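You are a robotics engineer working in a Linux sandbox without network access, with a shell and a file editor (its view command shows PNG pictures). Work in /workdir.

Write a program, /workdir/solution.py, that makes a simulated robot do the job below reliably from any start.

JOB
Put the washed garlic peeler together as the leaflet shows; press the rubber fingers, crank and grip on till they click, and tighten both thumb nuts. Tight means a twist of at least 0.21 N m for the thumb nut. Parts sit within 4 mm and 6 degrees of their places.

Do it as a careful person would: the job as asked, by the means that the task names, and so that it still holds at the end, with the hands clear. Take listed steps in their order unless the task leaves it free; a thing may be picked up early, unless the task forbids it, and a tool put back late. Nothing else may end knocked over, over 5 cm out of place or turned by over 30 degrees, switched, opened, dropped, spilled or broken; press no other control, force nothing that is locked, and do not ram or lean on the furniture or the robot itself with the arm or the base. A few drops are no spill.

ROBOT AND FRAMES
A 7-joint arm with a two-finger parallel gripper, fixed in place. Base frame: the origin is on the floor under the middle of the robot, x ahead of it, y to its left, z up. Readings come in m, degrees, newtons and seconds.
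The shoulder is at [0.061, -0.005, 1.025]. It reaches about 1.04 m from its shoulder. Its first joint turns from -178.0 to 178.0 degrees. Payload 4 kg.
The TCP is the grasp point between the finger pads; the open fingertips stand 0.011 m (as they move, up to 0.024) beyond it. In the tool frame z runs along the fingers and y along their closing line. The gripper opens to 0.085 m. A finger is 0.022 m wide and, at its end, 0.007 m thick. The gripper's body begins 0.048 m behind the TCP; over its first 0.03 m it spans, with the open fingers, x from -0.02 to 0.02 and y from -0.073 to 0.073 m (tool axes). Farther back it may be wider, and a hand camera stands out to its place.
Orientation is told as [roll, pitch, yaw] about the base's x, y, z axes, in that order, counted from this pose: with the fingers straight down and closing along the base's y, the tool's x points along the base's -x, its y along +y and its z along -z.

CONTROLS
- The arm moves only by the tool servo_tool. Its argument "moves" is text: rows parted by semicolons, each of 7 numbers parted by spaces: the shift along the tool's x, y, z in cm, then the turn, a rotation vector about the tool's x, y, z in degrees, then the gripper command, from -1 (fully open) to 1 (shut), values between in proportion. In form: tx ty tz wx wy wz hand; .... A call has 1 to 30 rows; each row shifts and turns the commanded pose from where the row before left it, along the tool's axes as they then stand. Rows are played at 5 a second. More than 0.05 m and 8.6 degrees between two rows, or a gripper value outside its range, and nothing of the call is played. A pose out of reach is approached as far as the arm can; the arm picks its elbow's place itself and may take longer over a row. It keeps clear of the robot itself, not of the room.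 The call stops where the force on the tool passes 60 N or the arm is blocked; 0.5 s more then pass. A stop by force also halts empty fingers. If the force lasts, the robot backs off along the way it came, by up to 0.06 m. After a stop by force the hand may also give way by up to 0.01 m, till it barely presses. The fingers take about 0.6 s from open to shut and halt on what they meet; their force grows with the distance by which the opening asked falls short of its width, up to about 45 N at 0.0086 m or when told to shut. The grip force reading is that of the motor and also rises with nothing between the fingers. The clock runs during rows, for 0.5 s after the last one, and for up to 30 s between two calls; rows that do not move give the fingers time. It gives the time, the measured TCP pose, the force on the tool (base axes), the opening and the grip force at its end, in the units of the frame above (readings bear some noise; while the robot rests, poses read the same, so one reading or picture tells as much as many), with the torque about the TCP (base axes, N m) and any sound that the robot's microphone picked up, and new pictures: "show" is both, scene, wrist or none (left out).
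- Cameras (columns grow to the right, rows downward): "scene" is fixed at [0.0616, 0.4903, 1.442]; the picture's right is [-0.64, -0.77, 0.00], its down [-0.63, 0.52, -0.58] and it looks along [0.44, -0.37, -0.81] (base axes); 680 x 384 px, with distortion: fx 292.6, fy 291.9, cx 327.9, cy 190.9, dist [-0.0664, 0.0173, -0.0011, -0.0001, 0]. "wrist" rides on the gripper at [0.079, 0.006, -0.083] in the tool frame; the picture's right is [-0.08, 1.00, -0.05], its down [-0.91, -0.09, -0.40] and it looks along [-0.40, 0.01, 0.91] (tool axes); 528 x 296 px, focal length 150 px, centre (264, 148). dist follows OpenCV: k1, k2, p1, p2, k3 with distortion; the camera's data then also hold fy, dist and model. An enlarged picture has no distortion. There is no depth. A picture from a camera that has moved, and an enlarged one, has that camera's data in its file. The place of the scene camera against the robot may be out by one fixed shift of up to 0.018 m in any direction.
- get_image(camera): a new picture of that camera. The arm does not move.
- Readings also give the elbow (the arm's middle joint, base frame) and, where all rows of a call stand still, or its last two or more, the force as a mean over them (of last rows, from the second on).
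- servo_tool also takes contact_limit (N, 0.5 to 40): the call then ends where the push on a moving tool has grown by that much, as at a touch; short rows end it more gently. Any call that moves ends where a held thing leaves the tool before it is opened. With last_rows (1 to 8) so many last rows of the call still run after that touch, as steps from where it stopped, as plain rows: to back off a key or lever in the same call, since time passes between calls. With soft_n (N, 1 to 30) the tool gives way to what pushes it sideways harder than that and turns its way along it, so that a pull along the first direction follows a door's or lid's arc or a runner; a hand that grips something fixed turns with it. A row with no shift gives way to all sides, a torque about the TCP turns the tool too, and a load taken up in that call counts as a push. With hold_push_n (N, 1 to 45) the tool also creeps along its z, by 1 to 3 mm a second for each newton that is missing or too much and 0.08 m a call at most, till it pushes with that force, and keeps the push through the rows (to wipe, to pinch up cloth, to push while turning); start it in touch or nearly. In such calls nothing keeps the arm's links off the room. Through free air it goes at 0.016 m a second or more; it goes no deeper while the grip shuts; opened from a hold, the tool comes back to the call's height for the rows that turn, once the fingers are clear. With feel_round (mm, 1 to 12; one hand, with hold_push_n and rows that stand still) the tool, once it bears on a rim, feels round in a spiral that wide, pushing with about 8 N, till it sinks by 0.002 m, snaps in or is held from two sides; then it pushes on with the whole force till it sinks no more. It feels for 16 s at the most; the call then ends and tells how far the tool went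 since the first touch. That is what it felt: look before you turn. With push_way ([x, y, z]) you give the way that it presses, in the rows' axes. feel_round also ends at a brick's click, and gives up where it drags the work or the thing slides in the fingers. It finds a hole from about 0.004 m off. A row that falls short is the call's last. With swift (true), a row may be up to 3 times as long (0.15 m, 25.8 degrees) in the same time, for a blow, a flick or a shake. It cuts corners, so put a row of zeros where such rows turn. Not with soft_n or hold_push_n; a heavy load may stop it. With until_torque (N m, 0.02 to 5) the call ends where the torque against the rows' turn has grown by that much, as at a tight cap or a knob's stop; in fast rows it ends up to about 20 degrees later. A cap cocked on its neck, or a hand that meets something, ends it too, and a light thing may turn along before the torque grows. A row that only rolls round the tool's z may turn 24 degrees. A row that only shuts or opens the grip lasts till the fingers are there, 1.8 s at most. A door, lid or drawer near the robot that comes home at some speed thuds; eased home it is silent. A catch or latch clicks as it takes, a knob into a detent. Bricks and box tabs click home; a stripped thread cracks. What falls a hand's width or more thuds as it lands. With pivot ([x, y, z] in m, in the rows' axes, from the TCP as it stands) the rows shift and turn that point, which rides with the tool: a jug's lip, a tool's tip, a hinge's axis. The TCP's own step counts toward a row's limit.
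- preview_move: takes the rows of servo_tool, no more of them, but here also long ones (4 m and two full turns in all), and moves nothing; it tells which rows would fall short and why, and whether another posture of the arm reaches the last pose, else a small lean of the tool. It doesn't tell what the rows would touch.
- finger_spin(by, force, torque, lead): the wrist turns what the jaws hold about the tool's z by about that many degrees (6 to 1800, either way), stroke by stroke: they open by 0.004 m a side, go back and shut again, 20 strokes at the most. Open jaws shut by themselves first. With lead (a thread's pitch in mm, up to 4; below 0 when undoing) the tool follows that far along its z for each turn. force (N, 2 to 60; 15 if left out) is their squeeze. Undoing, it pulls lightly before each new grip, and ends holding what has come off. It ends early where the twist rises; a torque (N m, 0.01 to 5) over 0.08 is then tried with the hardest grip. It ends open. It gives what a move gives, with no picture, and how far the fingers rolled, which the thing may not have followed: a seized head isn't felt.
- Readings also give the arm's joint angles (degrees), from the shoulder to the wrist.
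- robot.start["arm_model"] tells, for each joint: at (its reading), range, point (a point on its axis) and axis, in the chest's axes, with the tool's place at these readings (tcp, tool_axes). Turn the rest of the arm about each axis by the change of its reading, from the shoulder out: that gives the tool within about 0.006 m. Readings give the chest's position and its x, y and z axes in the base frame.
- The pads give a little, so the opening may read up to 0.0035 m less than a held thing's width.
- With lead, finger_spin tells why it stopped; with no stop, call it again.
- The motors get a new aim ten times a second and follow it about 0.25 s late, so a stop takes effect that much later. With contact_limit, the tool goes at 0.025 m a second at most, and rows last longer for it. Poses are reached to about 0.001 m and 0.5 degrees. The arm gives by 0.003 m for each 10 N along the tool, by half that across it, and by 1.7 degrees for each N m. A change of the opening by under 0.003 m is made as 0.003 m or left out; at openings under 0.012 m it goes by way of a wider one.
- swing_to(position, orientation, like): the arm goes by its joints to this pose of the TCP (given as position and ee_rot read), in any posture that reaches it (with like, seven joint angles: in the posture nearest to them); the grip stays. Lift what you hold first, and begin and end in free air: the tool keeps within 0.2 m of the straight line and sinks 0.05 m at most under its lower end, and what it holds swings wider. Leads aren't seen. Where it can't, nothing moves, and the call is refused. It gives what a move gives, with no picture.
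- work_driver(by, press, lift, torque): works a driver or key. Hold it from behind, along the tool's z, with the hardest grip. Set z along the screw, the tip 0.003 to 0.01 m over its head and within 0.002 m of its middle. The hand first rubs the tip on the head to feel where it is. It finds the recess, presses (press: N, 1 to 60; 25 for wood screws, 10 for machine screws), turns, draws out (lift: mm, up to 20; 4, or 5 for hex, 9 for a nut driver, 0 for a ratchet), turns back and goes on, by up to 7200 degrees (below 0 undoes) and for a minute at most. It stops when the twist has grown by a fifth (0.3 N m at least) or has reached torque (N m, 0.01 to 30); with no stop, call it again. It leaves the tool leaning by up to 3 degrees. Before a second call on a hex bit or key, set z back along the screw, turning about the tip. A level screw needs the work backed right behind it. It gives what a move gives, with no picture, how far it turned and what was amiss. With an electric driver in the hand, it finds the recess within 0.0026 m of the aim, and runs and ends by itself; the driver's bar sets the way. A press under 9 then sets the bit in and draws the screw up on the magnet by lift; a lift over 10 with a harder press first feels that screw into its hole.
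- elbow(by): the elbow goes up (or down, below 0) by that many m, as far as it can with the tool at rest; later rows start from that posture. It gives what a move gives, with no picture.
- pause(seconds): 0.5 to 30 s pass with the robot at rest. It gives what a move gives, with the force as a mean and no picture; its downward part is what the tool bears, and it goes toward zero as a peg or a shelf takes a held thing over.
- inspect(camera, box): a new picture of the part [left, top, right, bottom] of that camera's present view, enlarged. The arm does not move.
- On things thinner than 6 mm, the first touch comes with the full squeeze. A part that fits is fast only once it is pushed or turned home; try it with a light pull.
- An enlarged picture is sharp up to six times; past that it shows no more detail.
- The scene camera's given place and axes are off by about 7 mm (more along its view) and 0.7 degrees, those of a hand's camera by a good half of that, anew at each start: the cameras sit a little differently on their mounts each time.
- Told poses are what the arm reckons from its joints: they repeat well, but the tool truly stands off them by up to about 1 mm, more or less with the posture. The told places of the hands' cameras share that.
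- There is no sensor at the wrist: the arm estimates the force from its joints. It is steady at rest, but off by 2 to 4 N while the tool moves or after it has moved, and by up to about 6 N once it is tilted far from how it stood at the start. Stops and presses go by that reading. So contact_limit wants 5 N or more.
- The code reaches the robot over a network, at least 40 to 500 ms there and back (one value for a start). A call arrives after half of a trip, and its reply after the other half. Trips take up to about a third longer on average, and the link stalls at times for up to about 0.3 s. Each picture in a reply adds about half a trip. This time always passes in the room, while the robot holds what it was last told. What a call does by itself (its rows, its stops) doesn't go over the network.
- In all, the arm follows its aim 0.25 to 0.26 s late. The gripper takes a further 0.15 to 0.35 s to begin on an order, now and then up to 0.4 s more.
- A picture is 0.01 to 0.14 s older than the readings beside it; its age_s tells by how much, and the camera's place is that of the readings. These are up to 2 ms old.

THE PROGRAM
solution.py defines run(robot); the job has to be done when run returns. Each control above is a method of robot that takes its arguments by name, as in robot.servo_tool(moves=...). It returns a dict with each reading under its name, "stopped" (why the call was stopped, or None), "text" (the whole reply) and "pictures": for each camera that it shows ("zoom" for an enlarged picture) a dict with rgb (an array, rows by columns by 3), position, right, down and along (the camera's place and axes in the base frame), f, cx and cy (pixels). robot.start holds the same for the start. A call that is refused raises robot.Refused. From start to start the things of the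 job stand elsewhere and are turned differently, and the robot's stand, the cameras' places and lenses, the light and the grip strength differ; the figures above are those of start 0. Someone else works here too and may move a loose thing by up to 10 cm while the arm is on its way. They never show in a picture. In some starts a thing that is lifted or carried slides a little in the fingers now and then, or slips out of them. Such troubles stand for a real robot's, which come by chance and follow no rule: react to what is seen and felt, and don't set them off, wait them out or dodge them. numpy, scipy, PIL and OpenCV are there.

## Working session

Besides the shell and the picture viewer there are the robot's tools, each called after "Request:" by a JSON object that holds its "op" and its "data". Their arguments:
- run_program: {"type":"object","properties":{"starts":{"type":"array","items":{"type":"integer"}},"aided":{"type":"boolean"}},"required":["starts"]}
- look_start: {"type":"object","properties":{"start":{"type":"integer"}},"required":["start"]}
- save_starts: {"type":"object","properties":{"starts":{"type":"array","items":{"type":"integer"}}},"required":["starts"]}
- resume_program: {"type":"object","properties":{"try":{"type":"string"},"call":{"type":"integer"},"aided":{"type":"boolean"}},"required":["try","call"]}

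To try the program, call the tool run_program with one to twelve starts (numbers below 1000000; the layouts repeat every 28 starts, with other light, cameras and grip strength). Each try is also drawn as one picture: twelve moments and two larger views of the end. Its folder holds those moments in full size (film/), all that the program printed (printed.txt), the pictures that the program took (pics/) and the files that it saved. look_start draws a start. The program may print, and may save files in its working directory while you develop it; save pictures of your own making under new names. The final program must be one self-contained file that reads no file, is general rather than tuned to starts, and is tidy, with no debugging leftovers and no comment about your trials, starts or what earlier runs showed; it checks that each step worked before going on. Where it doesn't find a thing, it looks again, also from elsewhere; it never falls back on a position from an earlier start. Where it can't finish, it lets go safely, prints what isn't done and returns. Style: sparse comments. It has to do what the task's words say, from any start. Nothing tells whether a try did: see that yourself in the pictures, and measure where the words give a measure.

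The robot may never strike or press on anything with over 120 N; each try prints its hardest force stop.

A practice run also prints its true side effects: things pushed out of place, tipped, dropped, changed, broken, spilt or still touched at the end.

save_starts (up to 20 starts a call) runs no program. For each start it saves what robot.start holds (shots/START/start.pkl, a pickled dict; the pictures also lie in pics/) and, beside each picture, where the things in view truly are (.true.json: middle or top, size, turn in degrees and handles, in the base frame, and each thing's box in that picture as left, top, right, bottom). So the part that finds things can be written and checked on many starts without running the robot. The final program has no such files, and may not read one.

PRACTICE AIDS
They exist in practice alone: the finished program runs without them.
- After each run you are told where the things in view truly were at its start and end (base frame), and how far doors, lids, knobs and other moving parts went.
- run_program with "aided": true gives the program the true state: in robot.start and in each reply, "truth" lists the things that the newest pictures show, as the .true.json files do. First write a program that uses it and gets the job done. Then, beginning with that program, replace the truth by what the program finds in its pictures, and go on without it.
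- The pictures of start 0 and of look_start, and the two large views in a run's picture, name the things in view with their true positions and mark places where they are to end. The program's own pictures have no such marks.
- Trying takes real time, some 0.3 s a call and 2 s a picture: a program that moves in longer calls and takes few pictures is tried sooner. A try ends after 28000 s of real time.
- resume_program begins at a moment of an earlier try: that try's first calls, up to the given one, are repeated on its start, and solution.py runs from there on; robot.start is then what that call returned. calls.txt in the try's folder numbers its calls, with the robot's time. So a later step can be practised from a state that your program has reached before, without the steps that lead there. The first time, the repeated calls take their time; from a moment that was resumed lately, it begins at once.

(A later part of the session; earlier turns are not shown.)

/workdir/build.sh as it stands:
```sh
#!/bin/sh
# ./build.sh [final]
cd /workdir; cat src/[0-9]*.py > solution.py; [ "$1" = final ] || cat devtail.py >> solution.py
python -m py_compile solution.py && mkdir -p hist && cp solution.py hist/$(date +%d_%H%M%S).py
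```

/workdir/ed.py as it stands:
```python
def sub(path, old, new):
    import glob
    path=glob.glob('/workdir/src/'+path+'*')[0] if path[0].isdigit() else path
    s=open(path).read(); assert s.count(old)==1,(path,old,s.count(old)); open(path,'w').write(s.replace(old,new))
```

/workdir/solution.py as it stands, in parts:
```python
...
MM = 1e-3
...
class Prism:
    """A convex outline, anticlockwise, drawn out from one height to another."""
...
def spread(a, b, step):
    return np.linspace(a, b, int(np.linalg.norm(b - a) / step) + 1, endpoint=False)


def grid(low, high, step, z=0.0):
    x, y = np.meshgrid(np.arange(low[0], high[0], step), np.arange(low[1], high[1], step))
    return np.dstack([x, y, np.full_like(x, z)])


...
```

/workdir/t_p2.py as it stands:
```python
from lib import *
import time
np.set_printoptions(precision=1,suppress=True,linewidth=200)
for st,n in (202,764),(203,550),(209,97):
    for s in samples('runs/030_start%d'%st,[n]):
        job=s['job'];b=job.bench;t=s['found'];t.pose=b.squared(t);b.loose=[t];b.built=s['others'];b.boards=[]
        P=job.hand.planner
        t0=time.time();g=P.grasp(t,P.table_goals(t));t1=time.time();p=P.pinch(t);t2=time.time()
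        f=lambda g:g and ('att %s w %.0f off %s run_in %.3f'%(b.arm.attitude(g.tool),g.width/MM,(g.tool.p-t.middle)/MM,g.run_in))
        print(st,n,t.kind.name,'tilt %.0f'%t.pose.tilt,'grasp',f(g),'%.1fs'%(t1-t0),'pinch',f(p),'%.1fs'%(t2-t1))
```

```bash
cd /workdir && cat src/10_solids.py src/20_parts.py src/30_view.py
```

```text
# ---------------------------------------------------------------- solids

class Lathe:
    """A solid of revolution; its (radius, height) profile runs anticlockwise."""

    def __init__(self, profile, at=(0, 0), scale=1.0):
        self.profile = np.array(profile, float) * scale
        self.at = np.array([*at, 0.0]) * scale
        self.a, self.b = self.profile, np.roll(self.profile, -1, 0)
        along = unit(self.b - self.a)
        self.normals = np.c_[along[:, 1], -along[:, 0]]

    def edges(self, eye, step):
        """Yields points, tangents, outward normals, and whether the surface turns away there."""
        eye = eye - self.at
        for k, ((r, h), (r2, h2)) in enumerate(zip(self.a, self.b)):
            before, after = self.normals[k - 1], self.normals[k]
            if r > 0:
                out = level(np.linspace(0, 360, max(16, int(6.3 * r / step)), endpoint=False))
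                points = out * r + Z * h
                faces = [np.sum((out * n[0] + Z * n[1]) * (eye - points), 1) > 0 for n in (before, after)]
                rim = faces[0] ^ faces[1]
                keep = rim | (faces[0] & (before @ after < 0.5))
                mean = unit(before + after)
                yield ((points + self.at)[keep], cross(Z, out)[keep],
                       (out * mean[0] + Z * mean[1])[keep], rim[keep])
            if max(r, r2) > 0 and abs(after[0]) > 0.05:
                cos = (r + (h - eye[2]) * after[1] / after[0]) / max(norm(eye[:2]), 1e-9)
                count = max(1, round(np.hypot(r2 - r, h2 - h) * norm(unit(eye)[:2]) / step))
                t = (np.arange(count)[:, None] + 0.5) / count
                for side in (-1, 1) if abs(cos) < 1 else ():
                    out = level(heading(eye) + side * np.degrees(np.arccos(cos)))
                    slant = out * (r2 - r) + Z * (h2 - h)
                    yield (self.at + out * r + Z * h + t * slant, np.tile(unit(slant), (count, 1)),
                           np.tile(out * after[0] + Z * after[1], (count, 1)), np.ones(count, bool))

    def crossings(self, points, ways):
        """Whether each line meets the solid on the way from its point, and behind that point."""
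        p, d = (points - self.at)[:, None], ways[:, None]
        (r, h), (dr, dh) = self.a.T, (self.b - self.a).T
        u, v = r * dh + dr * (p[..., 2] - h), dr * d[..., 2]
        a = dh ** 2 * np.sum(d[..., :2] ** 2, -1) - v ** 2
        b = dh ** 2 * np.sum(d[..., :2] * p[..., :2], -1) - u * v
        c = dh ** 2 * np.sum(p[..., :2] ** 2, -1) - u ** 2
        with np.errstate(all="ignore"):
            root = np.sqrt(np.where(dh == 0, 0, b * b - a * c))
            t = np.stack([-b - root, -b + root]) / a
            radius = np.hypot(p[..., 0] + t * d[..., 0], p[..., 1] + t * d[..., 1])
            share = np.where(dh == 0, (radius - r) / dr, (p[..., 2] + t * d[..., 2] - h) / dh)
        hit = (share >= 0) & (share <= 1)
        return (hit & (t > 0) & (t < 1)).any((0, 2)), (hit & (t < 0)).any((0, 2))

    def surface(self, step):
        rings = [ring for a, b in zip(self.a, self.b) for ring in spread(a, b, step)]
        return self.at + np.concatenate(
            [level(np.linspace(0, 360, 4 * int(1.6 * r / step) + 4, endpoint=False)) * r + Z * h for r, h in rings])


class Prism:
    """A convex outline, anticlockwise, drawn out from one height to another."""

    def __init__(self, outline, low, high, holes=(), scale=1.0):
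        self.a = np.c_[np.array(outline, float), np.zeros(len(outline))] * scale
        self.low, self.high = low * scale, high * scale
        self.holes = np.array(holes, float).reshape(-1, 3) * scale
        sides = np.roll(self.a, -1, 0) - self.a
        self.along, self.marks = unit(sides), np.r_[0, np.cumsum(norm(sides))]
        self.normals = cross(self.along, Z)

    def edges(self, eye, step):
        run = np.arange(step / 2, self.marks[-1], step)
        k = np.searchsorted(self.marks, run) - 1
        outline = self.a[k] + self.along[k] * (run - self.marks[k])[:, None]
        facing = np.sum(self.normals * (eye - self.a), 1) > 0
        for h, sign in (self.low, -1), (self.high, 1):
            cap = (eye[2] - h) * sign > 0
            keep = facing[k] | cap
            yield ((outline + Z * h)[keep], self.along[k][keep],
                   unit(self.normals[k] + Z * sign)[keep], (facing[k] ^ cap)[keep])
        heights = np.arange(self.low + step / 2, self.high, step)[:, None]
        for i in np.flatnonzero(facing ^ np.roll(facing, 1)):
            same = np.ones_like(heights)
            yield (self.a[i] + Z * heights, same * Z,
                   same * unit(self.normals[i] + self.normals[i - 1]), same[:, 0] > 0)
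        for x, y, r in self.holes:
            out = level(np.linspace(0, 360, max(16, int(6.3 * r / step)), endpoint=False))
            yield out * r + [x, y, self.high], cross(Z, out), unit(Z - out), np.zeros(len(out), bool)

    def crossings(self, points, ways):
        normals = np.r_[self.normals, [Z, -Z]]
        offsets = np.r_[np.sum(self.normals * self.a, 1), self.high, -self.low]
        slope = ways @ normals.T + 1e-12
        t = (offsets - points @ normals.T) / slope
        enter, leave = np.where(slope < 0, t, -np.inf).max(1), np.where(slope > 0, t, np.inf).min(1)
        return (enter < leave) & (leave > 0) & (enter < 1), (enter < leave) & (enter < 0)

    def surface(self, step):
        outline = np.concatenate([spread(a, b, step) for a, b in zip(self.a, np.roll(self.a, -1, 0))])
        face = grid(outline.min(0), outline.max(0), step).reshape(-1, 3)
        face = np.r_[outline, face[np.all(face @ self.normals.T < np.sum(self.normals * self.a, 1), 1)]]
        return np.concatenate([face + Z * self.high, *(outline + z for z in spread(Z * self.low, Z * self.high, step))])


def rectangle(x0, x1, y0, y1):
    return [(x0, y0), (x1, y0), (x1, y1), (x0, y1)]


def ring(point, radius):
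    return point + level(np.arange(0, 360, 30.0)) * radius


def spread(a, b, step):
    return np.linspace(a, b, int(np.linalg.norm(b - a) / step) + 1, endpoint=False)


def grid(low, high, step, z=0.0):
    x, y = np.meshgrid(np.arange(low[0], high[0], step), np.arange(low[1], high[1], step))
    return np.dstack([x, y, np.full_like(x, z)])


# ---------------------------------------------------------------- the parts

# Colours are logarithms: brightness, red over green, blue over yellow; then how far each may stray.
WOOD = (4.55, 0.26, -0.56), (0.6, 0.07, 0.2)
GREEN = (4.3, -0.4, -0.03), (0.5, 0.2, 0.25)
STEEL = (4.8, 0.06, -0.11), (0.8, 0.08, 0.15)
CREAM = (5.1, 0.07, -0.15), (0.4, 0.08, 0.15)
PAPER = (4.9, 0.07, -0.12), (0.6, 0.1, 0.15)
YELLOW = (4.65, 0.25, -1.2), (0.45, 0.12, 0.35)
BRASS = (4.25, 0.28, -1.05), (0.55, 0.13, 0.35)
RED = (4.2, 1.1, -0.7), (0.5, 0.35, 0.5)
BLUE = (4.25, -0.6, 0.77), (0.55, 0.35, 0.4)
BLACK = (3.8, 0.07, -0.1), (0.4, 0.1, 0.18)
BROWN = (4.0, 0.4, -0.5), (0.35, 0.14, 0.22)

# Measures in mm of a full-size peeler.
PLATE, PLATE_EDGE = rectangle(-99.6, 99.6, -69.65, 69.65), 12.4
RODS = [(84, 0), (-84, 0)]
PEGS = [tuple(level(a)[:2] * 38) for a in range(0, 360, 60)]
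TUBE, CRANK_PIN = (0, -40), (58, 0)


@dataclass(eq=False)
class Kind:
    """A sort of part. The jaws span `width` at `handle`, which is also as low as the pads may go.

    It looks the same after a turn by `period`, can rest tipped by `tips`, and bears things at the height `deck`."""
    name: str
    colour: tuple
    solids: list
    handle: np.ndarray = None
    width: float = 0
    count: int = 1
    period: int = 0
    tips: tuple = (0,)
    deck: float = 0
    clear: bool = False

    def __post_init__(self):
        self.points = np.concatenate([s.surface(4 * MM) for s in self.solids])
        self.box = np.c_[self.points.min(0), self.points.max(0)]
        self.middle, self.height = self.box.mean(1), self.box[2, 1]
        self.radius = norm((self.points - self.middle)[:, :2]).max()

    def resting(self, R):
        """Its pose when it rests on the level in this attitude, with its middle over the origin."""
        return Pose(-np.r_[(R @ self.middle)[:2], (self.points @ R[2]).min()], R)


def make_kinds(scale):
    def lathe(*profile, at=(0, 0)):
        return Lathe(profile, at, scale)

    def pin(r, low, high, taper, at=(0, 0)):
        return lathe((0, low), (r, low), (r, high - 1.8), (r - taper, high), (0, high), at=at)

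    def at(height, place=(0, 0)):
        return np.array([*place, height]) * scale

    circle = level(np.arange(0, 360, 7.5))[:, :2]
    ears = cv2.convexHull(np.float32(np.r_[circle * 66, circle * 14 + RODS[0], circle * 14 + RODS[1]]))[:, 0]
    small = (0, 90, 180)
    kinds = [
        Kind("base", GREEN, [Prism(PLATE, 0, PLATE_EDGE, scale=scale), pin(4, 14, 62, 1.25),
                             *(pin(4, 14, 115.3, 1, rod) for rod in RODS)], period=180, deck=14 * scale),
        Kind("pan", STEEL, [lathe((4.55, 0), (66.5, 0), (66.5, 22), (64.3, 22), (64.3, 3), (9, 3), (9, 12),
                                  (4.55, 12))],
             at(4.7), 18 * scale, deck=3 * scale),
        Kind("collar", YELLOW, [lathe((4.55, 0), (11, 0), (11, 12), (5.5, 12), (4.55, 11))],
             at(2.2), 22 * scale, tips=(0, 90)),
        Kind("rotor", CREAM, [lathe((0, 0), (56, 0), (56, 4), (11, 4), (11, 40), (8.5, 43), (6, 43), (6, 95.7),
                                    (3.8, 95.7), (3.8, 104.8), (2.6, 106.7), (0, 106.7)),
                              *(pin(3.5, 4, 13, 0.7, peg) for peg in PEGS)],
             at(55), 12 * scale, period=60, deck=4 * scale),
        Kind("finger", BLUE, [lathe((0, 10), (3.5, 10), (3.5, 1), (4.8, 0), (7.9, 0), (7.9, 11.4), (7.45, 13),
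                                    (7.45, 26.6), (5, 30), (0, 30))],
             at(9), 16 * scale, count=6, tips=(90, 0, 180)),
        Kind("drum", STEEL, [lathe((59, 0), (62.2, 0), (62.2, 75), (59, 75))], at(61, (0, 60.6)), 3.2 * scale,
             tips=(0, 90), clear=True),
        Kind("lid", CREAM, [Prism(ears, 0, 6, [(0, 0, 9.3), *((*rod, 4.65) for rod in RODS)], scale),
                            lathe((13.8, 6), (17.75, 6), (17.75, 24), (13.8, 24), at=TUBE)],
             at(8, TUBE), 35.5 * scale, period=360, deck=6 * scale),
        Kind("bush", BRASS, [lathe((6.6, 0), (8.5, 0), (8.5, 6), (13, 6), (13, 17), (6.6, 17))],
             at(8), 26 * scale, tips=small),
        Kind("stopper", RED, [lathe((0, 0), (12.5, 0), (13.5, 1.5), (13.5, 11.7), (17, 11.7), (17, 22),
                                    (15, 24), (0, 24))],
             at(13.5), 34 * scale, tips=small),
        Kind("nut", BLACK, [lathe((4.25, 0), (8, 0), (8, 3), (13.65, 3), (13.65, 14), (4.25, 14))],
             at(4), 27.8 * scale, count=2, tips=small),
        Kind("crank", STEEL, [lathe((0, 0), (11, 0), (11, 18.2), (9, 20), (0, 20)),
                              Prism(rectangle(0, 58, -6.8, 6.8), 0, 5.7, scale=scale),
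                              lathe((0, 0), (11, 0), (11, 6.4), (0, 6.4), at=CRANK_PIN),
                              pin(3.75, 6.4, 17.2, 1, CRANK_PIN)],
             at(7), 22 * scale, period=360, tips=small),
        Kind("grip", BROWN, [lathe((0, 0), (9, 0), (9, 11.5), (13, 18.3), (13, 30), (8, 35), (0, 35))],
             at(14), 26 * scale, tips=(90, 0, 180)),
    ]
    return {kind.name: kind for kind in kinds}


def leaflet_kind(width):
    return Kind("leaflet", PAPER, [Prism(rectangle(-width / 2, width / 2, 0, 0.715 * width), -2 * MM, 0)])


@dataclass(eq=False)
class Thing:
    kind: Kind
    pose: Pose
    score: float = 0
    tries: int = 0
    sure: bool = False

    @property
    def middle(self):
        return self.pose @ self.kind.middle

    @property
    def points(self):
        return self.pose @ self.kind.points

    @property
    def lying(self):
        return 45 < self.pose.tilt < 135

    def carried(self, motion):
        return replace(self, pose=motion @ self.pose)

    def turned(self, angle):
        return self.carried(about(self.middle, angle))

    def upended(self):
        return self.carried(about(self.middle, 180, X))


def carried(things, motion):
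    return [thing.carried(motion) for thing in things]


# ---------------------------------------------------------------- pictures

def tones_of(rgb):
    return cv2.transform(rgb, np.array([[1 / 3, 1 / 3, 1 / 3, 15], [1.5, -1.5, 0, 0], [-0.6, -0.6, 1.2, 0]]))


def hues_of(rgb):
    return np.log(rgb + 8) @ np.float32([[1 / 3, 1, -0.5], [1 / 3, -1, -0.5], [1 / 3, 0, 1]])


def edge_field(tones, floor):
    """Per pixel, the edge's direction as a doubled angle; its length nears 1 on a plain edge."""
    dy, dx = np.gradient(tones, axis=(0, 1)) / tones[..., :1]
    xx, yy, xy = (np.einsum("ijk,ijk->ij", a, b) for a, b in [(dx, dx), (dy, dy), (dx, dy)])
    floor = max(4 * np.median((xx + yy)[::4, ::4]), floor ** 2)
    return np.dstack([xx - yy, 2 * xy]) / (xx + yy + np.float32(floor))[..., None]


class View:
    """A picture with its camera."""

    def __init__(self, picture, mount_error=None):
        axes = np.c_[picture["right"], picture["down"], picture["along"]]
        self.told = Pose(np.array(picture["position"], float), Rotation.from_matrix(axes).as_matrix())
        self.camera = self.told @ mount_error if mount_error else self.told
        self.rgb = cv2.GaussianBlur(np.float32(picture["rgb"]), (0, 0), 0.7)
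        self.tones = tones_of(self.rgb)
        self.f, self.centre = picture["f"], np.array([picture["cx"], picture["cy"]]) - 0.5
        self.size = np.array(self.rgb.shape[1::-1])
        self.tool, self.width, self.hand, self.fields = None, None, [], {}

    def edge_field(self, blur):
        if blur not in self.fields:
            self.fields[blur] = edge_field(cv2.GaussianBlur(self.tones, (0, 0), blur), 0.02 / blur)
        return self.fields[blur]

    def project(self, points, camera=None):
        q = (camera or self.camera).inv @ points
        return self.centre + self.f * q[..., :2] / np.maximum(q[..., 2:], 1e-4)

    def rays(self, pixels):
        q = (np.asarray(pixels) - self.centre) / self.f
        return np.concatenate([q, np.ones_like(q[..., :1])], -1) @ self.camera.R.T

    def on_plane(self, pixels, z):
        rays = self.rays(pixels)
        return self.camera.p + rays * ((z - self.camera.p[2]) / np.minimum(rays[..., 2:], -1e-3))

    def shows(self, pixels, margin=3):
        return np.all((pixels >= margin) & (pixels < self.size - 1 - margin), -1)

    def sees(self, points, things=()):
        """Which points are in the picture, and hidden neither by the hand nor by one of the things."""
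        seen, ways = self.shows(self.project(points)), self.camera.p - points
        for thing in [*things, *self.hand]:
            near = norm(cross(thing.middle - points, unit(ways))) < np.hypot(thing.kind.radius, thing.kind.height / 2)
            for solid in thing.kind.solids if near.any() and not thing.kind.clear else ():
                near &= seen
                seen[near] = ~solid.crossings(thing.pose.inv @ points[near], ways[near] @ thing.pose.R)[0]
        return seen

    def pixel_size(self, point):
        return max((self.camera.inv @ point)[2], 0.03) / self.f

    def from_above(self, corner, cell, shape):
        """The picture laid flat on a level grid, and where it covers that grid."""
        lens = np.array([[self.f, 0, self.centre[0]], [0, self.f, self.centre[1]], Z])
        warp = lens @ self.camera.R.T @ np.c_[X * cell, Y * cell, corner - self.camera.p]
        flags = cv2.INTER_LINEAR | cv2.WARP_INVERSE_MAP
        inner = np.pad(np.ones(self.size[::-1] - 4, np.float32), 2)
        return (cv2.warpPerspective(self.rgb, warp, shape[::-1], flags=flags, borderMode=cv2.BORDER_REPLICATE),
                cv2.warpPerspective(inner, warp, shape[::-1], flags=flags))

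    def sample(self, image, pixels):
        pixels = np.asarray(pixels, np.float32)
        return cv2.remap(image, pixels[..., 0], pixels[..., 1], cv2.INTER_LINEAR, borderMode=cv2.BORDER_REPLICATE)


@dataclass
class Contour:
    """The visible edges of a shape: points in its own frame, their pixels and outward normals."""
    points: np.ndarray
    pixels: np.ndarray
    normals: np.ndarray
    outer: np.ndarray

    def __getitem__(self, keep):
        return Contour(self.points[keep], self.pixels[keep], self.normals[keep], self.outer[keep])

    def __len__(self):
        return len(self.points)

    def lonely(self, gap=3.5):
        """Which points have no second edge running close beside them."""
        pairs = cKDTree(self.pixels).query_pairs(gap + 0.5, output_type="ndarray")
        (a, b), (m, n) = self.pixels[pairs.T], self.normals[pairs.T]
        across = abs(np.sum((a - b) * m, 1))
        beside = (across > 0.8) & (norm(a - b) ** 2 - across ** 2 < 4) & (abs(np.sum(m * n, 1)) > 0.9)
        return ~np.isin(np.arange(len(self)), pairs[beside])


def contour(view, solids, pose, blockers=(), spacing=3.0):
    eye = pose.inv @ view.camera.p
    step = spacing * view.pixel_size(pose.p)
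    points, tangents, normals, rim = (
        np.concatenate(c) for c in zip(*(e for s in solids for e in s.edges(eye, step))))
    pixels = view.project(pose @ points)
    lifted = points + normals * 0.12 * MM
    seen, ways = view.shows(pixels), eye - lifted
    for solid in solids:
        ahead, behind = solid.crossings(lifted, ways)
        seen &= ~ahead
        rim &= ~behind & ~ahead
    if blockers is not None:
        seen[seen] = view.sees(pose @ (lifted + unit(ways) * 0.5 * MM)[seen], blockers)
    along = unit(view.project(pose @ (points + tangents * 1e-5)) - pixels)
    across = np.c_[along[:, 1], -along[:, 0]]
    across[np.sum(across * (view.project(pose @ lifted) - pixels), 1) < 0] *= -1
    return Contour(points, pixels, across, rim)[seen]


def outline(view, things, blockers=()):
    """The plain edges of some things, with their points in the base frame."""
    parts = []
    for thing in things:
        others = [other for other in [*things, *blockers] if other is not thing]
        line = contour(view, thing.kind.solids, thing.pose, others)
        parts.append((thing.pose @ line.points, line.pixels, line.normals, line.outer))
    line = Contour(*map(np.concatenate, zip(*parts)))
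    return line[line.outer | line.lonely()]


def agreement(view, line, shifts, blur):
    """How well the picture's edges run along the contour, for each shift of it and each point."""
    nx, ny = line.normals.T
    field = view.sample(view.edge_field(blur), line.pixels + shifts[:, None])
    return field[..., 0] * (nx * nx - ny * ny) + field[..., 1] * 2 * nx * ny


def best_shift(view, line, reach):
    stride = 1 + int(reach / 14)
    steps = np.arange(-(reach // stride), reach // stride + 1) * stride
    shifts = np.dstack(np.meshgrid(steps, steps)).reshape(-1, 2)
    scores = agreement(view, line[::1 + len(line) // 160], shifts, 0.4 + 0.6 * stride).mean(1)
    best = np.argmax(scores - 0.03 * norm(shifts) / reach)
    return shifts[best], scores[best]


def find_edges(view, line, reach):
    """For each contour point: how far out along its normal the likeliest edge lies, and how plain it is."""
    t = np.arange(-reach - 1.5, reach + 1.75, 0.5)
    side = np.c_[-line.normals[:, 1], line.normals[:, 0]][:, None]
    probes = line.pixels[:, None] + line.normals[:, None] * t[:, None]
    tones = sum(view.sample(view.tones, probes + side * k) for k in (-1.3, 0, 1.3)) / 3
    slope = norm(ndimage.gaussian_filter1d(tones, 1.2, axis=1, order=1, mode="nearest"))
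    slope *= 2 / tones[..., 0].mean(1, keepdims=True)
    left, mid, right, t = slope[:, 2:-4], slope[:, 3:-3], slope[:, 4:-2], t[3:-3]
    worth = np.where((mid >= left) & (mid > right), np.sqrt(mid), 0) * np.exp(-(t / reach) ** 2)
    rows, best = np.arange(len(mid)), worth.argmax(1)
    left, mid, right = left[rows, best], mid[rows, best], right[rows, best]
    offset = t[best] + 0.25 * np.clip((right - left) / np.maximum(2 * mid - left - right, 1e-9), -1, 1)
    return offset, np.clip((mid - 0.012) / 0.04, 0, 1) * (worth[rows, best] > 0)


def solve(misses, x, weights, width, prior):
    """A few robust Gauss-Newton steps; prior holds the weights that keep x near zero."""
    x = np.array(x, float)
    miss = misses(x)
    slopes = np.stack([(misses(x + e * 1e-3) - miss) / 1e-3 for e in np.eye(len(x))], 1)
    step = np.zeros_like(x)
    for _ in range(5):
        w = weights / (1 + ((miss + slopes @ step) / width) ** 2) ** 2
        step = -np.linalg.solve(slopes.T @ (slopes * w[:, None]) + np.diag(prior), slopes.T @ (w * miss) + prior * x)
    return x + step


def fit(views, things, frame, play, slide=0.0, blockers=()):
    """The motion that lays the edges of the things, as one body, on those in the pictures.

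    play: by how many mm and degrees they are likely to be off, along and about the frame's axes."""
    def motion_of(x):
        return frame @ Pose(x[:3] * MM, turn(x[3:])) @ frame.inv

    def misses(x):
        change = motion_of(x) @ motion.inv
        return np.concatenate([np.sum(line.normals * (view.project(change @ line.points) - found), 1)
                               for view, line, found, _ in seen])

    x = np.zeros(6)
    for stage, reach in enumerate([6, 4, 3, 2, 2] if slide else [3, 2]):
        seen, motion = [], motion_of(x)
        for view in views:
            size = view.pixel_size(frame.p)
            line = outline(view, [thing.carried(motion) for thing in things], blockers)
            if len(line) < 8:
                continue
            if stage == 0 and slide > 2 * size:
                line.pixels += best_shift(view, line, int(slide / size))[0]
            offset, weight = find_edges(view, line, np.clip(4 * MM / size, 2, reach))
            weight *= np.where(line.outer, 1, 0.5) * min(1, 150 / len(line))
            seen.append((view, line, line.pixels + line.normals * offset[:, None], weight))
        if seen:
            x = solve(misses, x, np.concatenate([s[-1] for s in seen]), reach / 2, 1 / (np.square(play) + 1e-6))
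    return motion_of(x)
```

```bash
cd /workdir && cat src/55_find.py; diff <(cat src_032/[0-9]*.py) <(cat src/[0-9]*.py) | wc -l
```

```text
# ---------------------------------------------------------------- finding things

CELL = 2 * MM
SMALL, BIG = 0.03, 0.047


def correlate(image, kernel):
    return cv2.filter2D(image, -1, np.float32(kernel), borderType=cv2.BORDER_CONSTANT)


def plainness(view, line, size):
    blur = 0.5 if size > 0.9 * MM else 1.0 if size > 0.35 * MM else 1.6
    return agreement(view, line, np.zeros((1, 2)), blur)[0] if len(line) else np.zeros(0)


def socket_sign(view, thing, blockers):
    """Up to 1 if a finger's socket shows as the dark spot that it should be, down to -1 if it doesn't."""
    facing = unit(thing.middle - view.camera.p) @ thing.pose.axis
    rings = thing.pose @ np.array([ring(0 * Z, 1.5 * MM), ring(0 * Z, 6 * MM)])
    if view.pixel_size(thing.middle) > MM or view.sees(np.concatenate(rings), blockers).mean() < 0.9:
        return 0
    hole, rim = np.percentile(view.sample(view.rgb, view.project(rings)).sum(-1), 20, axis=1) + 6
    return np.clip((0.8 - hole / rim) / 0.25, -1, 1) * np.clip((facing - 0.2) / 0.4, 0, 1)


def turn_on_shaft(view, things, blockers):
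    """How the rotor with its fingers, or the crank, has turned since it was last seen."""
    first, *others = things
    telling = replace(first, kind=replace(first.kind, solids=first.kind.solids[1:]))
    size = view.pixel_size(first.pose.p)

    def support(angle):
        line = outline(view, [thing.carried(about(first.pose.p, angle)) for thing in [telling, *others]], blockers)
        return plainness(view, line, size).sum() / (len(line) + 20)

    rough = max(np.arange(-30, 30, 1.5), key=support)
    angles = rough + np.arange(0, 360, first.kind.period)
    return about(first.pose.p, max(angles, key=lambda angle: support(angle) - 0.02 * (angle != rough)))


@cache
def stencils(kind, tip):
    """How the resting part looks from above: its outline's height and, by yaw, its edges and its fill."""
    points = kind.resting(turn(X * tip)) @ np.concatenate([s.surface(0.7 * MM) for s in kind.solids])
    half = 2 * int(norm(points[:, :2]).max() / CELL) + 14
    tops = np.zeros((2 * half + 1,) * 2, np.float32)
    np.maximum.at(tops, tuple(np.round(points[:, 1::-1] / MM).astype(int).T + half), points[:, 2] + 1e-6)
    shape = ndimage.binary_closing(tops > 0)
    result = []
    for yaw in spread(0, 180, min(24, 0.6 / kind.radius)) if tip or kind.period >= 180 else [0]:
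        turned = cv2.warpAffine(np.float32(shape), cv2.getRotationMatrix2D((half, half), -yaw, 1), shape.shape)
        fill = cv2.GaussianBlur(turned, (0, 0), 1.2)[::2, ::2]
        dy, dx = np.gradient(fill)
        edge = np.hypot(dx, dy) + 1e-9
        around = ndimage.binary_dilation(fill > 0.5, iterations=5) & (fill < 0.02)
        result.append((yaw, (dx * dx - dy * dy) / edge / edge.sum(), 2 * dx * dy / edge / edge.sum(),
                       fill / fill.sum() - around / around.sum()))
    return np.median(tops[shape ^ ndimage.binary_erosion(shape)]), result


def openness(views, thing, blockers):
    """1 if some picture would show most of the thing, and less the more of it is hidden in all of them."""
    shares = [view.sees(thing.points[::7], blockers).mean() for view in views]
    view = views[np.argmax(shares)]
    line = outline(view, [thing])
    return min(1, 0.45 + max(shares) * view.sees(line.points[line.outer], blockers).sum() / (line.outer.sum() + 1))


def attitudes(thing):
    """Yields poses in the thing's place that cover the ways in which it may have come to rest."""
    kind, bottom = thing.kind, thing.points[:, 2].min()
    step = 30 if kind.radius < BIG or kind.clear else 12
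    for tilt in range(0, max(48, *kind.tips) + 1, step):
        count = 2 * round(170 / step * np.sin(np.radians(tilt))) or 1
        for side, half in product(np.linspace(0, 360, count, endpoint=False), range(1 + (kind.period == 360))):
            R = turn(Z * (thing.pose.yaw + 180 * half)) @ turn(level(side) * tilt)
            if not kind.period or R[:, 0] @ level(thing.pose.yaw + 180 * half) > 0.8:
                yield kind.resting(R).moved(np.r_[thing.middle[:2], bottom])


class Finder:
    """Finds and judges parts by their edges, and by their colour in the light that falls on the table."""

    def __init__(self, views, base):
        around = base.p + level(np.arange(0, 360, 3.0)) * np.array([0.13, 0.15, 0.17])[:, None, None]
        rgb = [view.sample(view.rgb, view.project(around))[view.shows(view.project(around))] for view in views]
        self.cast = np.median(hues_of(np.concatenate(rgb)), 0) - WOOD[0]

    def likeness(self, hues, colour):
        mean, stray = np.float32(colour)
        mean += self.cast * (1 if colour is WOOD else np.array([0.5, 0.7, 0.25]))
        off = (hues - mean) / stray
        return 1 / (1 + (np.einsum("...k,...k", off, off) / 5) ** 2)

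    def rate(self, views, thing, blockers=(), on_table=False):
        """From 0 to 1, how plainly the pictures show the thing where it is said to be."""
        points = thing.points[::1 + len(thing.kind.points) // 150]
        scores, weights = [], []
        for view in views:
            seen = view.sees(points, blockers)
            line = outline(view, [thing], blockers) if seen.any() else []
            if len(line) < 8:
                continue
            size = view.pixel_size(thing.middle)
            score = max(0, np.average(plainness(view, line, size), weights=0.4 + line.outer))
            inside = hues_of(view.sample(view.rgb, view.project(points[seen])[None]))
            score *= min(1, 0.3 + 0.3 * thing.kind.clear + self.likeness(inside, thing.kind.colour).mean())
            if thing.kind.name == "finger":
                score *= 1 + 0.2 * socket_sign(view, thing, blockers)
            if on_table and line.outer.any():
                outside = view.sample(view.rgb, (line.pixels + line.normals * 9 * MM / size)[None, line.outer])
                score *= min(1, 0.4 + 1.5 * self.likeness(hues_of(outside), WOOD).mean())
            scores.append(score)
            weights.append(seen.mean() ** 2 / size)
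        return np.average(scores, weights=weights) if scores else 0

    def candidates(self, views, kinds, area, z, blockers=(), every_way=False, on_table=True):
        """The likeliest places of such parts on a level surface, best first."""
        cells = grid(area.min(0), area.max(0), CELL, z)
        probes = cells[::4, ::4] + Z * 0.01
        masks = [np.kron(view.sees(probes.reshape(-1, 3), blockers).reshape(probes.shape[:2]),
                         np.ones((4, 4), np.float32))[:len(cells), :cells.shape[1]] for view in views]
        found = []
        for kind, tip in [(k, t) for k in kinds for t in k.tips[:None if every_way else 1]]:
            height, shapes = stencils(kind, tip)
            layers, weight = np.zeros((*cells.shape[:2], 4), np.float32), np.full(cells.shape[:2], 0.5, np.float32)
            for view, mask in zip(views, masks):
                rgb, shown = view.from_above(cells[0, 0] + Z * height, CELL, mask.shape)
                like, wood = (self.likeness(hues_of(rgb), colour) for colour in (kind.colour, WOOD))
                signs = np.dstack([edge_field(tones_of(rgb), 0.035), like * (1 - wood ** 2), wood])
                layers += (mask * shown)[..., None] * signs
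                weight += mask * shown
            *layers, wood = (layers / weight[..., None]).transpose(2, 0, 1)
            best, yaws = np.full_like(wood, -1), np.zeros_like(wood)
            for yaw, *kernels in shapes:
                score = sum(correlate(layer, kernel) for layer, kernel in zip(layers, kernels))
                yaws[score > best] = yaw
                best = np.maximum(best, score)
            if on_table:
                best *= np.minimum(1, 4 * cv2.blur(wood, (len(shapes[0][1]) + 10,) * 2))
            for _ in range(kind.count + 2 + 3 // len(kinds)):
                peak = np.unravel_index(best.argmax(), best.shape)
                thing = Thing(kind, upright(cells[peak], yaws[peak]) @ kind.resting(turn(X * tip)))
                cv2.circle(best, tuple(map(int, peak[::-1])), int(kind.radius / CELL) // 2 + 6, -1, -1)
                found.append(self.settle(views, thing, blockers, on_table=on_table))
        return sorted(found, key=lambda thing: -thing.score)

    def settle(self, views, thing, blockers=(), slide=0.0, on_table=True):
        """Fits a resting thing to the pictures, both ways round if it has two ends."""
        views = [view for view in views if view.shows(view.project(thing.middle), -20)]
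        play = [10, 10, 0.3 if on_table else 0.6, 0, 0.5 * thing.lying, 15 * bool(thing.lying or thing.kind.period)]

        def fitted(start, slide):
            frame = upright(start.middle, heading(start.pose.axis))
            result = start.carried(fit(views, [start], frame, play, slide, blockers))
            return replace(result, score=self.rate(views, result, blockers, on_table))

        thing = fitted(thing, slide)
        if thing.lying or thing.kind.period == 360:
            other = fitted(thing.turned(180), min(slide, 4 * MM))
            if other.score > thing.score + 0.05 * (thing.sure and thing.kind.period > 0):
                return other
        return thing

    def resolve(self, views, thing, blockers, table):
        """Fits a thing that may lie any way up, and on anything, to pictures from several sides."""
        def fitted(start, slide):
            result = start.carried(fit(views, [start], upright(start.middle), play, slide, blockers))
            sunk = max(0, table - 2 * MM - result.points[:, 2].min())
            result.score = self.rate(views, result, blockers) * openness(views, result, blockers) - sunk / 0.025
            return result

        play, chance = [15, 15, 25, 20, 20, 20], np.random.default_rng(0)
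        found = sorted((fitted(replace(thing, pose=pose), 0.02) for pose in attitudes(thing)), key=lambda t: -t.score)
        for k in range(24):
            rough, (shift, spin) = found[k % 4], chance.normal(size=(2, 3))
            jolt = Pose(rough.middle + shift * MM, turn(spin * 0.2 / rough.kind.radius)) @ upright(-rough.middle)
            found[k % 4] = max(rough, fitted(rough.carried(jolt), 6 * MM), key=lambda t: t.score)
        return max(found, key=lambda t: t.score)

    def leaflet(self, views, shoulder, bearing, table):
        """The leaning board: paper within its edges and table beside them."""
        lean = Pose(np.zeros(3), turn(X * 60))
        hues = [hues_of(view.rgb) for view in views]
        papers = [self.likeness(h, PAPER) - self.likeness(h, WOOD) for h in hues]
        run = np.linspace(0.04, 0.96, 8)[:, None]
        edge = lean @ np.r_[(run - 0.5) * X, run * Y * 0.4 - X / 2, run * Y * 0.4 + X / 2]
        out = lean @ np.repeat([-Y, -X, X], len(run), 0)

        def scores(guesses, gap):
            x, y, yaw, width = guesses.T[..., None, None]
            total, count = 0, 30
            local = np.concatenate([edge * width - out * gap, edge * width + out * gap], 1)
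            along, back = level(yaw[..., 0]), level(yaw[..., 0] + 90)
            points = x * X + y * Y + local[..., :1] * along + local[..., 1:2] * back + (local[..., 2:] + table) * Z
            for view, paper in zip(views, papers):
                pixels = view.project(points)
                inner, outer = np.split(view.sample(paper, pixels), 2, 1)
                shown = np.logical_and(*np.split(view.shows(pixels), 2, 1))
                total, count = total + ((inner - outer) * shown).sum(1), count + shown.sum(1)
            return total / count

        r, a, yaw = (v.ravel() for v in np.meshgrid(np.arange(0.45, 1.0, 0.025), bearing + np.arange(-50, 50, 2.5),
                                                    np.arange(-60, 61, 8)))
        guesses = np.c_[(shoulder + level(a) * r[:, None])[:, :2], a + yaw - 90, np.full_like(r, 0.42)]
        chance = np.random.default_rng(0)
        for gap in 0.025, 0.02, 0.014, 0.01, 0.007, 0.005, 0.004:
            best = guesses[np.argsort(-scores(guesses, gap))[:20]]
            guesses = np.repeat(best, 60, 0) + chance.normal(size=(1200, 4)) * [0.5, 0.5, 130, 0.5] * gap
            guesses[:, 3] = np.clip(guesses[:, 3], 0.36, 0.48)
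        x, y, yaw, width = best[0]
        return Thing(leaflet_kind(width), upright([x, y, table], yaw) @ lean, scores(best[:1], 0.006)[0])


def overlap(a, b):
    """Whether two things claim the same place; a small one may well lie on or in a big one."""
    small, big = sorted([a.kind.radius, b.kind.radius])
    return norm((a.middle - b.middle)[:2]) < 0.7 * max(big, 20 * MM) and (small > SMALL or big < BIG)


249
```

```bash
cd /workdir && export OMP_NUM_THREADS=1 && python - <<'E'
from ed import sub
sub('10', "rings = [ring for a, b in zip(self.a, self.b) for ring in spread(a, b, step)]", "rings = np.concatenate([spread(a, b, step) for a, b in zip(self.a, self.b)])")
sub('10', '''    """A convex outline, anticlockwise, drawn out from one height to another."""

    def __init__(self, outline, low, high, holes=(), scale=1.0):
        self.a = np.c_[np.array(outline, float), np.zeros(len(outline))] * scale''', '''    """A convex polygon, anticlockwise, drawn out from one height to another."""

    def __init__(self, polygon, low, high, holes=(), scale=1.0):
        self.a = np.c_[np.array(polygon, float), np.zeros(len(polygon))] * scale''')
sub('10', '''        run = np.arange(step / 2, self.marks[-1], step)
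        k = np.searchsorted(self.marks, run) - 1
        outline = self.a[k] + self.along[k] * (run - self.marks[k])[:, None]''', '''        lengths = np.arange(step / 2, self.marks[-1], step)
        k = np.searchsorted(self.marks, lengths) - 1
        border = self.a[k] + self.along[k] * (lengths - self.marks[k])[:, None]''')
sub('10', "yield ((outline + Z * h)[keep]", "yield ((border + Z * h)[keep]")
sub('10', '''        outline = np.concatenate([spread(a, b, step) for a, b in zip(self.a, np.roll(self.a, -1, 0))])
        face = grid(outline.min(0), outline.max(0), step).reshape(-1, 3)
        face = np.r_[outline, face[''', '''        border = np.concatenate([spread(a, b, step) for a, b in zip(self.a, np.roll(self.a, -1, 0))])
        face = grid(border.min(0), border.max(0), step).reshape(-1, 3)
        face = np.r_[border, face[''')
sub('10', "*(outline + z for z in", "*(border + z for z in")
sub('50', "    outline = np.r_[[[11, tip - 37]]", "    shape = np.r_[[[11, tip - 37]]")
sub('50', "return [Prism(outline, y, y + 6.55, scale=MM), Prism(outline, -y - 6.55, -y, scale=MM)]", "return [Prism(shape, y, y + 6.55, scale=MM), Prism(shape, -y - 6.55, -y, scale=MM)]")
sub('55', '''        run = np.linspace(0.04, 0.96, 8)[:, None]
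        edge = lean @ np.r_[(run - 0.5) * X, run * Y * 0.4 - X / 2, run * Y * 0.4 + X / 2]
        out = lean @ np.repeat([-Y, -X, X], len(run), 0)''', '''        t = np.linspace(0.04, 0.96, 8)[:, None]
        edge = lean @ np.r_[(t - 0.5) * X, t * Y * 0.4 - X / 2, t * Y * 0.4 + X / 2]
        out = lean @ np.repeat([-Y, -X, X], len(t), 0)''')
E
./build.sh final; python /tmp/names.py solution.py | grep -v " a$\| pitch$"; ./build.sh; (timeout 280 python t_sight.py 0 nut grip 2>&1 | tail -8) & (timeout 280 python t_p2.py 2>&1 | tail -12); wait
```

```text
unused local misses change
unused local __init__ around
unused local candidates probes
unused local missing have
unused local whole_table bearings
unused local worth bottom
undefined []
unused ['run']
stored never loaded set()
202 764 bush tilt 180 grasp None 1.0s pinch None 8.1s
203 550 bush tilt 52 grasp None 0.3s pinch att [-4.6 14.3  0.  18. ] w 25 off [ 4.7  1.3 16.2] run_in 0.000 1.4s
209 97 collar tilt 0 grasp None 0.5s pinch att [ -7.8 -12.8   0.  -31.3] w 22 off [-11.3  -3.   22.3] run_in 0.000 2.4s
{'nut': (22, np.float64(0.0)), 'grip': (11, np.float64(0.0))}
```

```bash
cd /workdir && export OMP_NUM_THREADS=1 && ./build.sh && grep -n "^STRESS\|^DRILL" solution.py && awk 'length>120{print FILENAME": "FNR}' src/*.py; ls runs | tail -3; df -h /workdir | tail -1; rm -rf src_033; cp -r src src_033
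```

```text
2155:STRESS = 0
2290:DRILL = 0
032_start230
032_start231
032_start232
/dev/vda        252G   13G   69G  16% /
```

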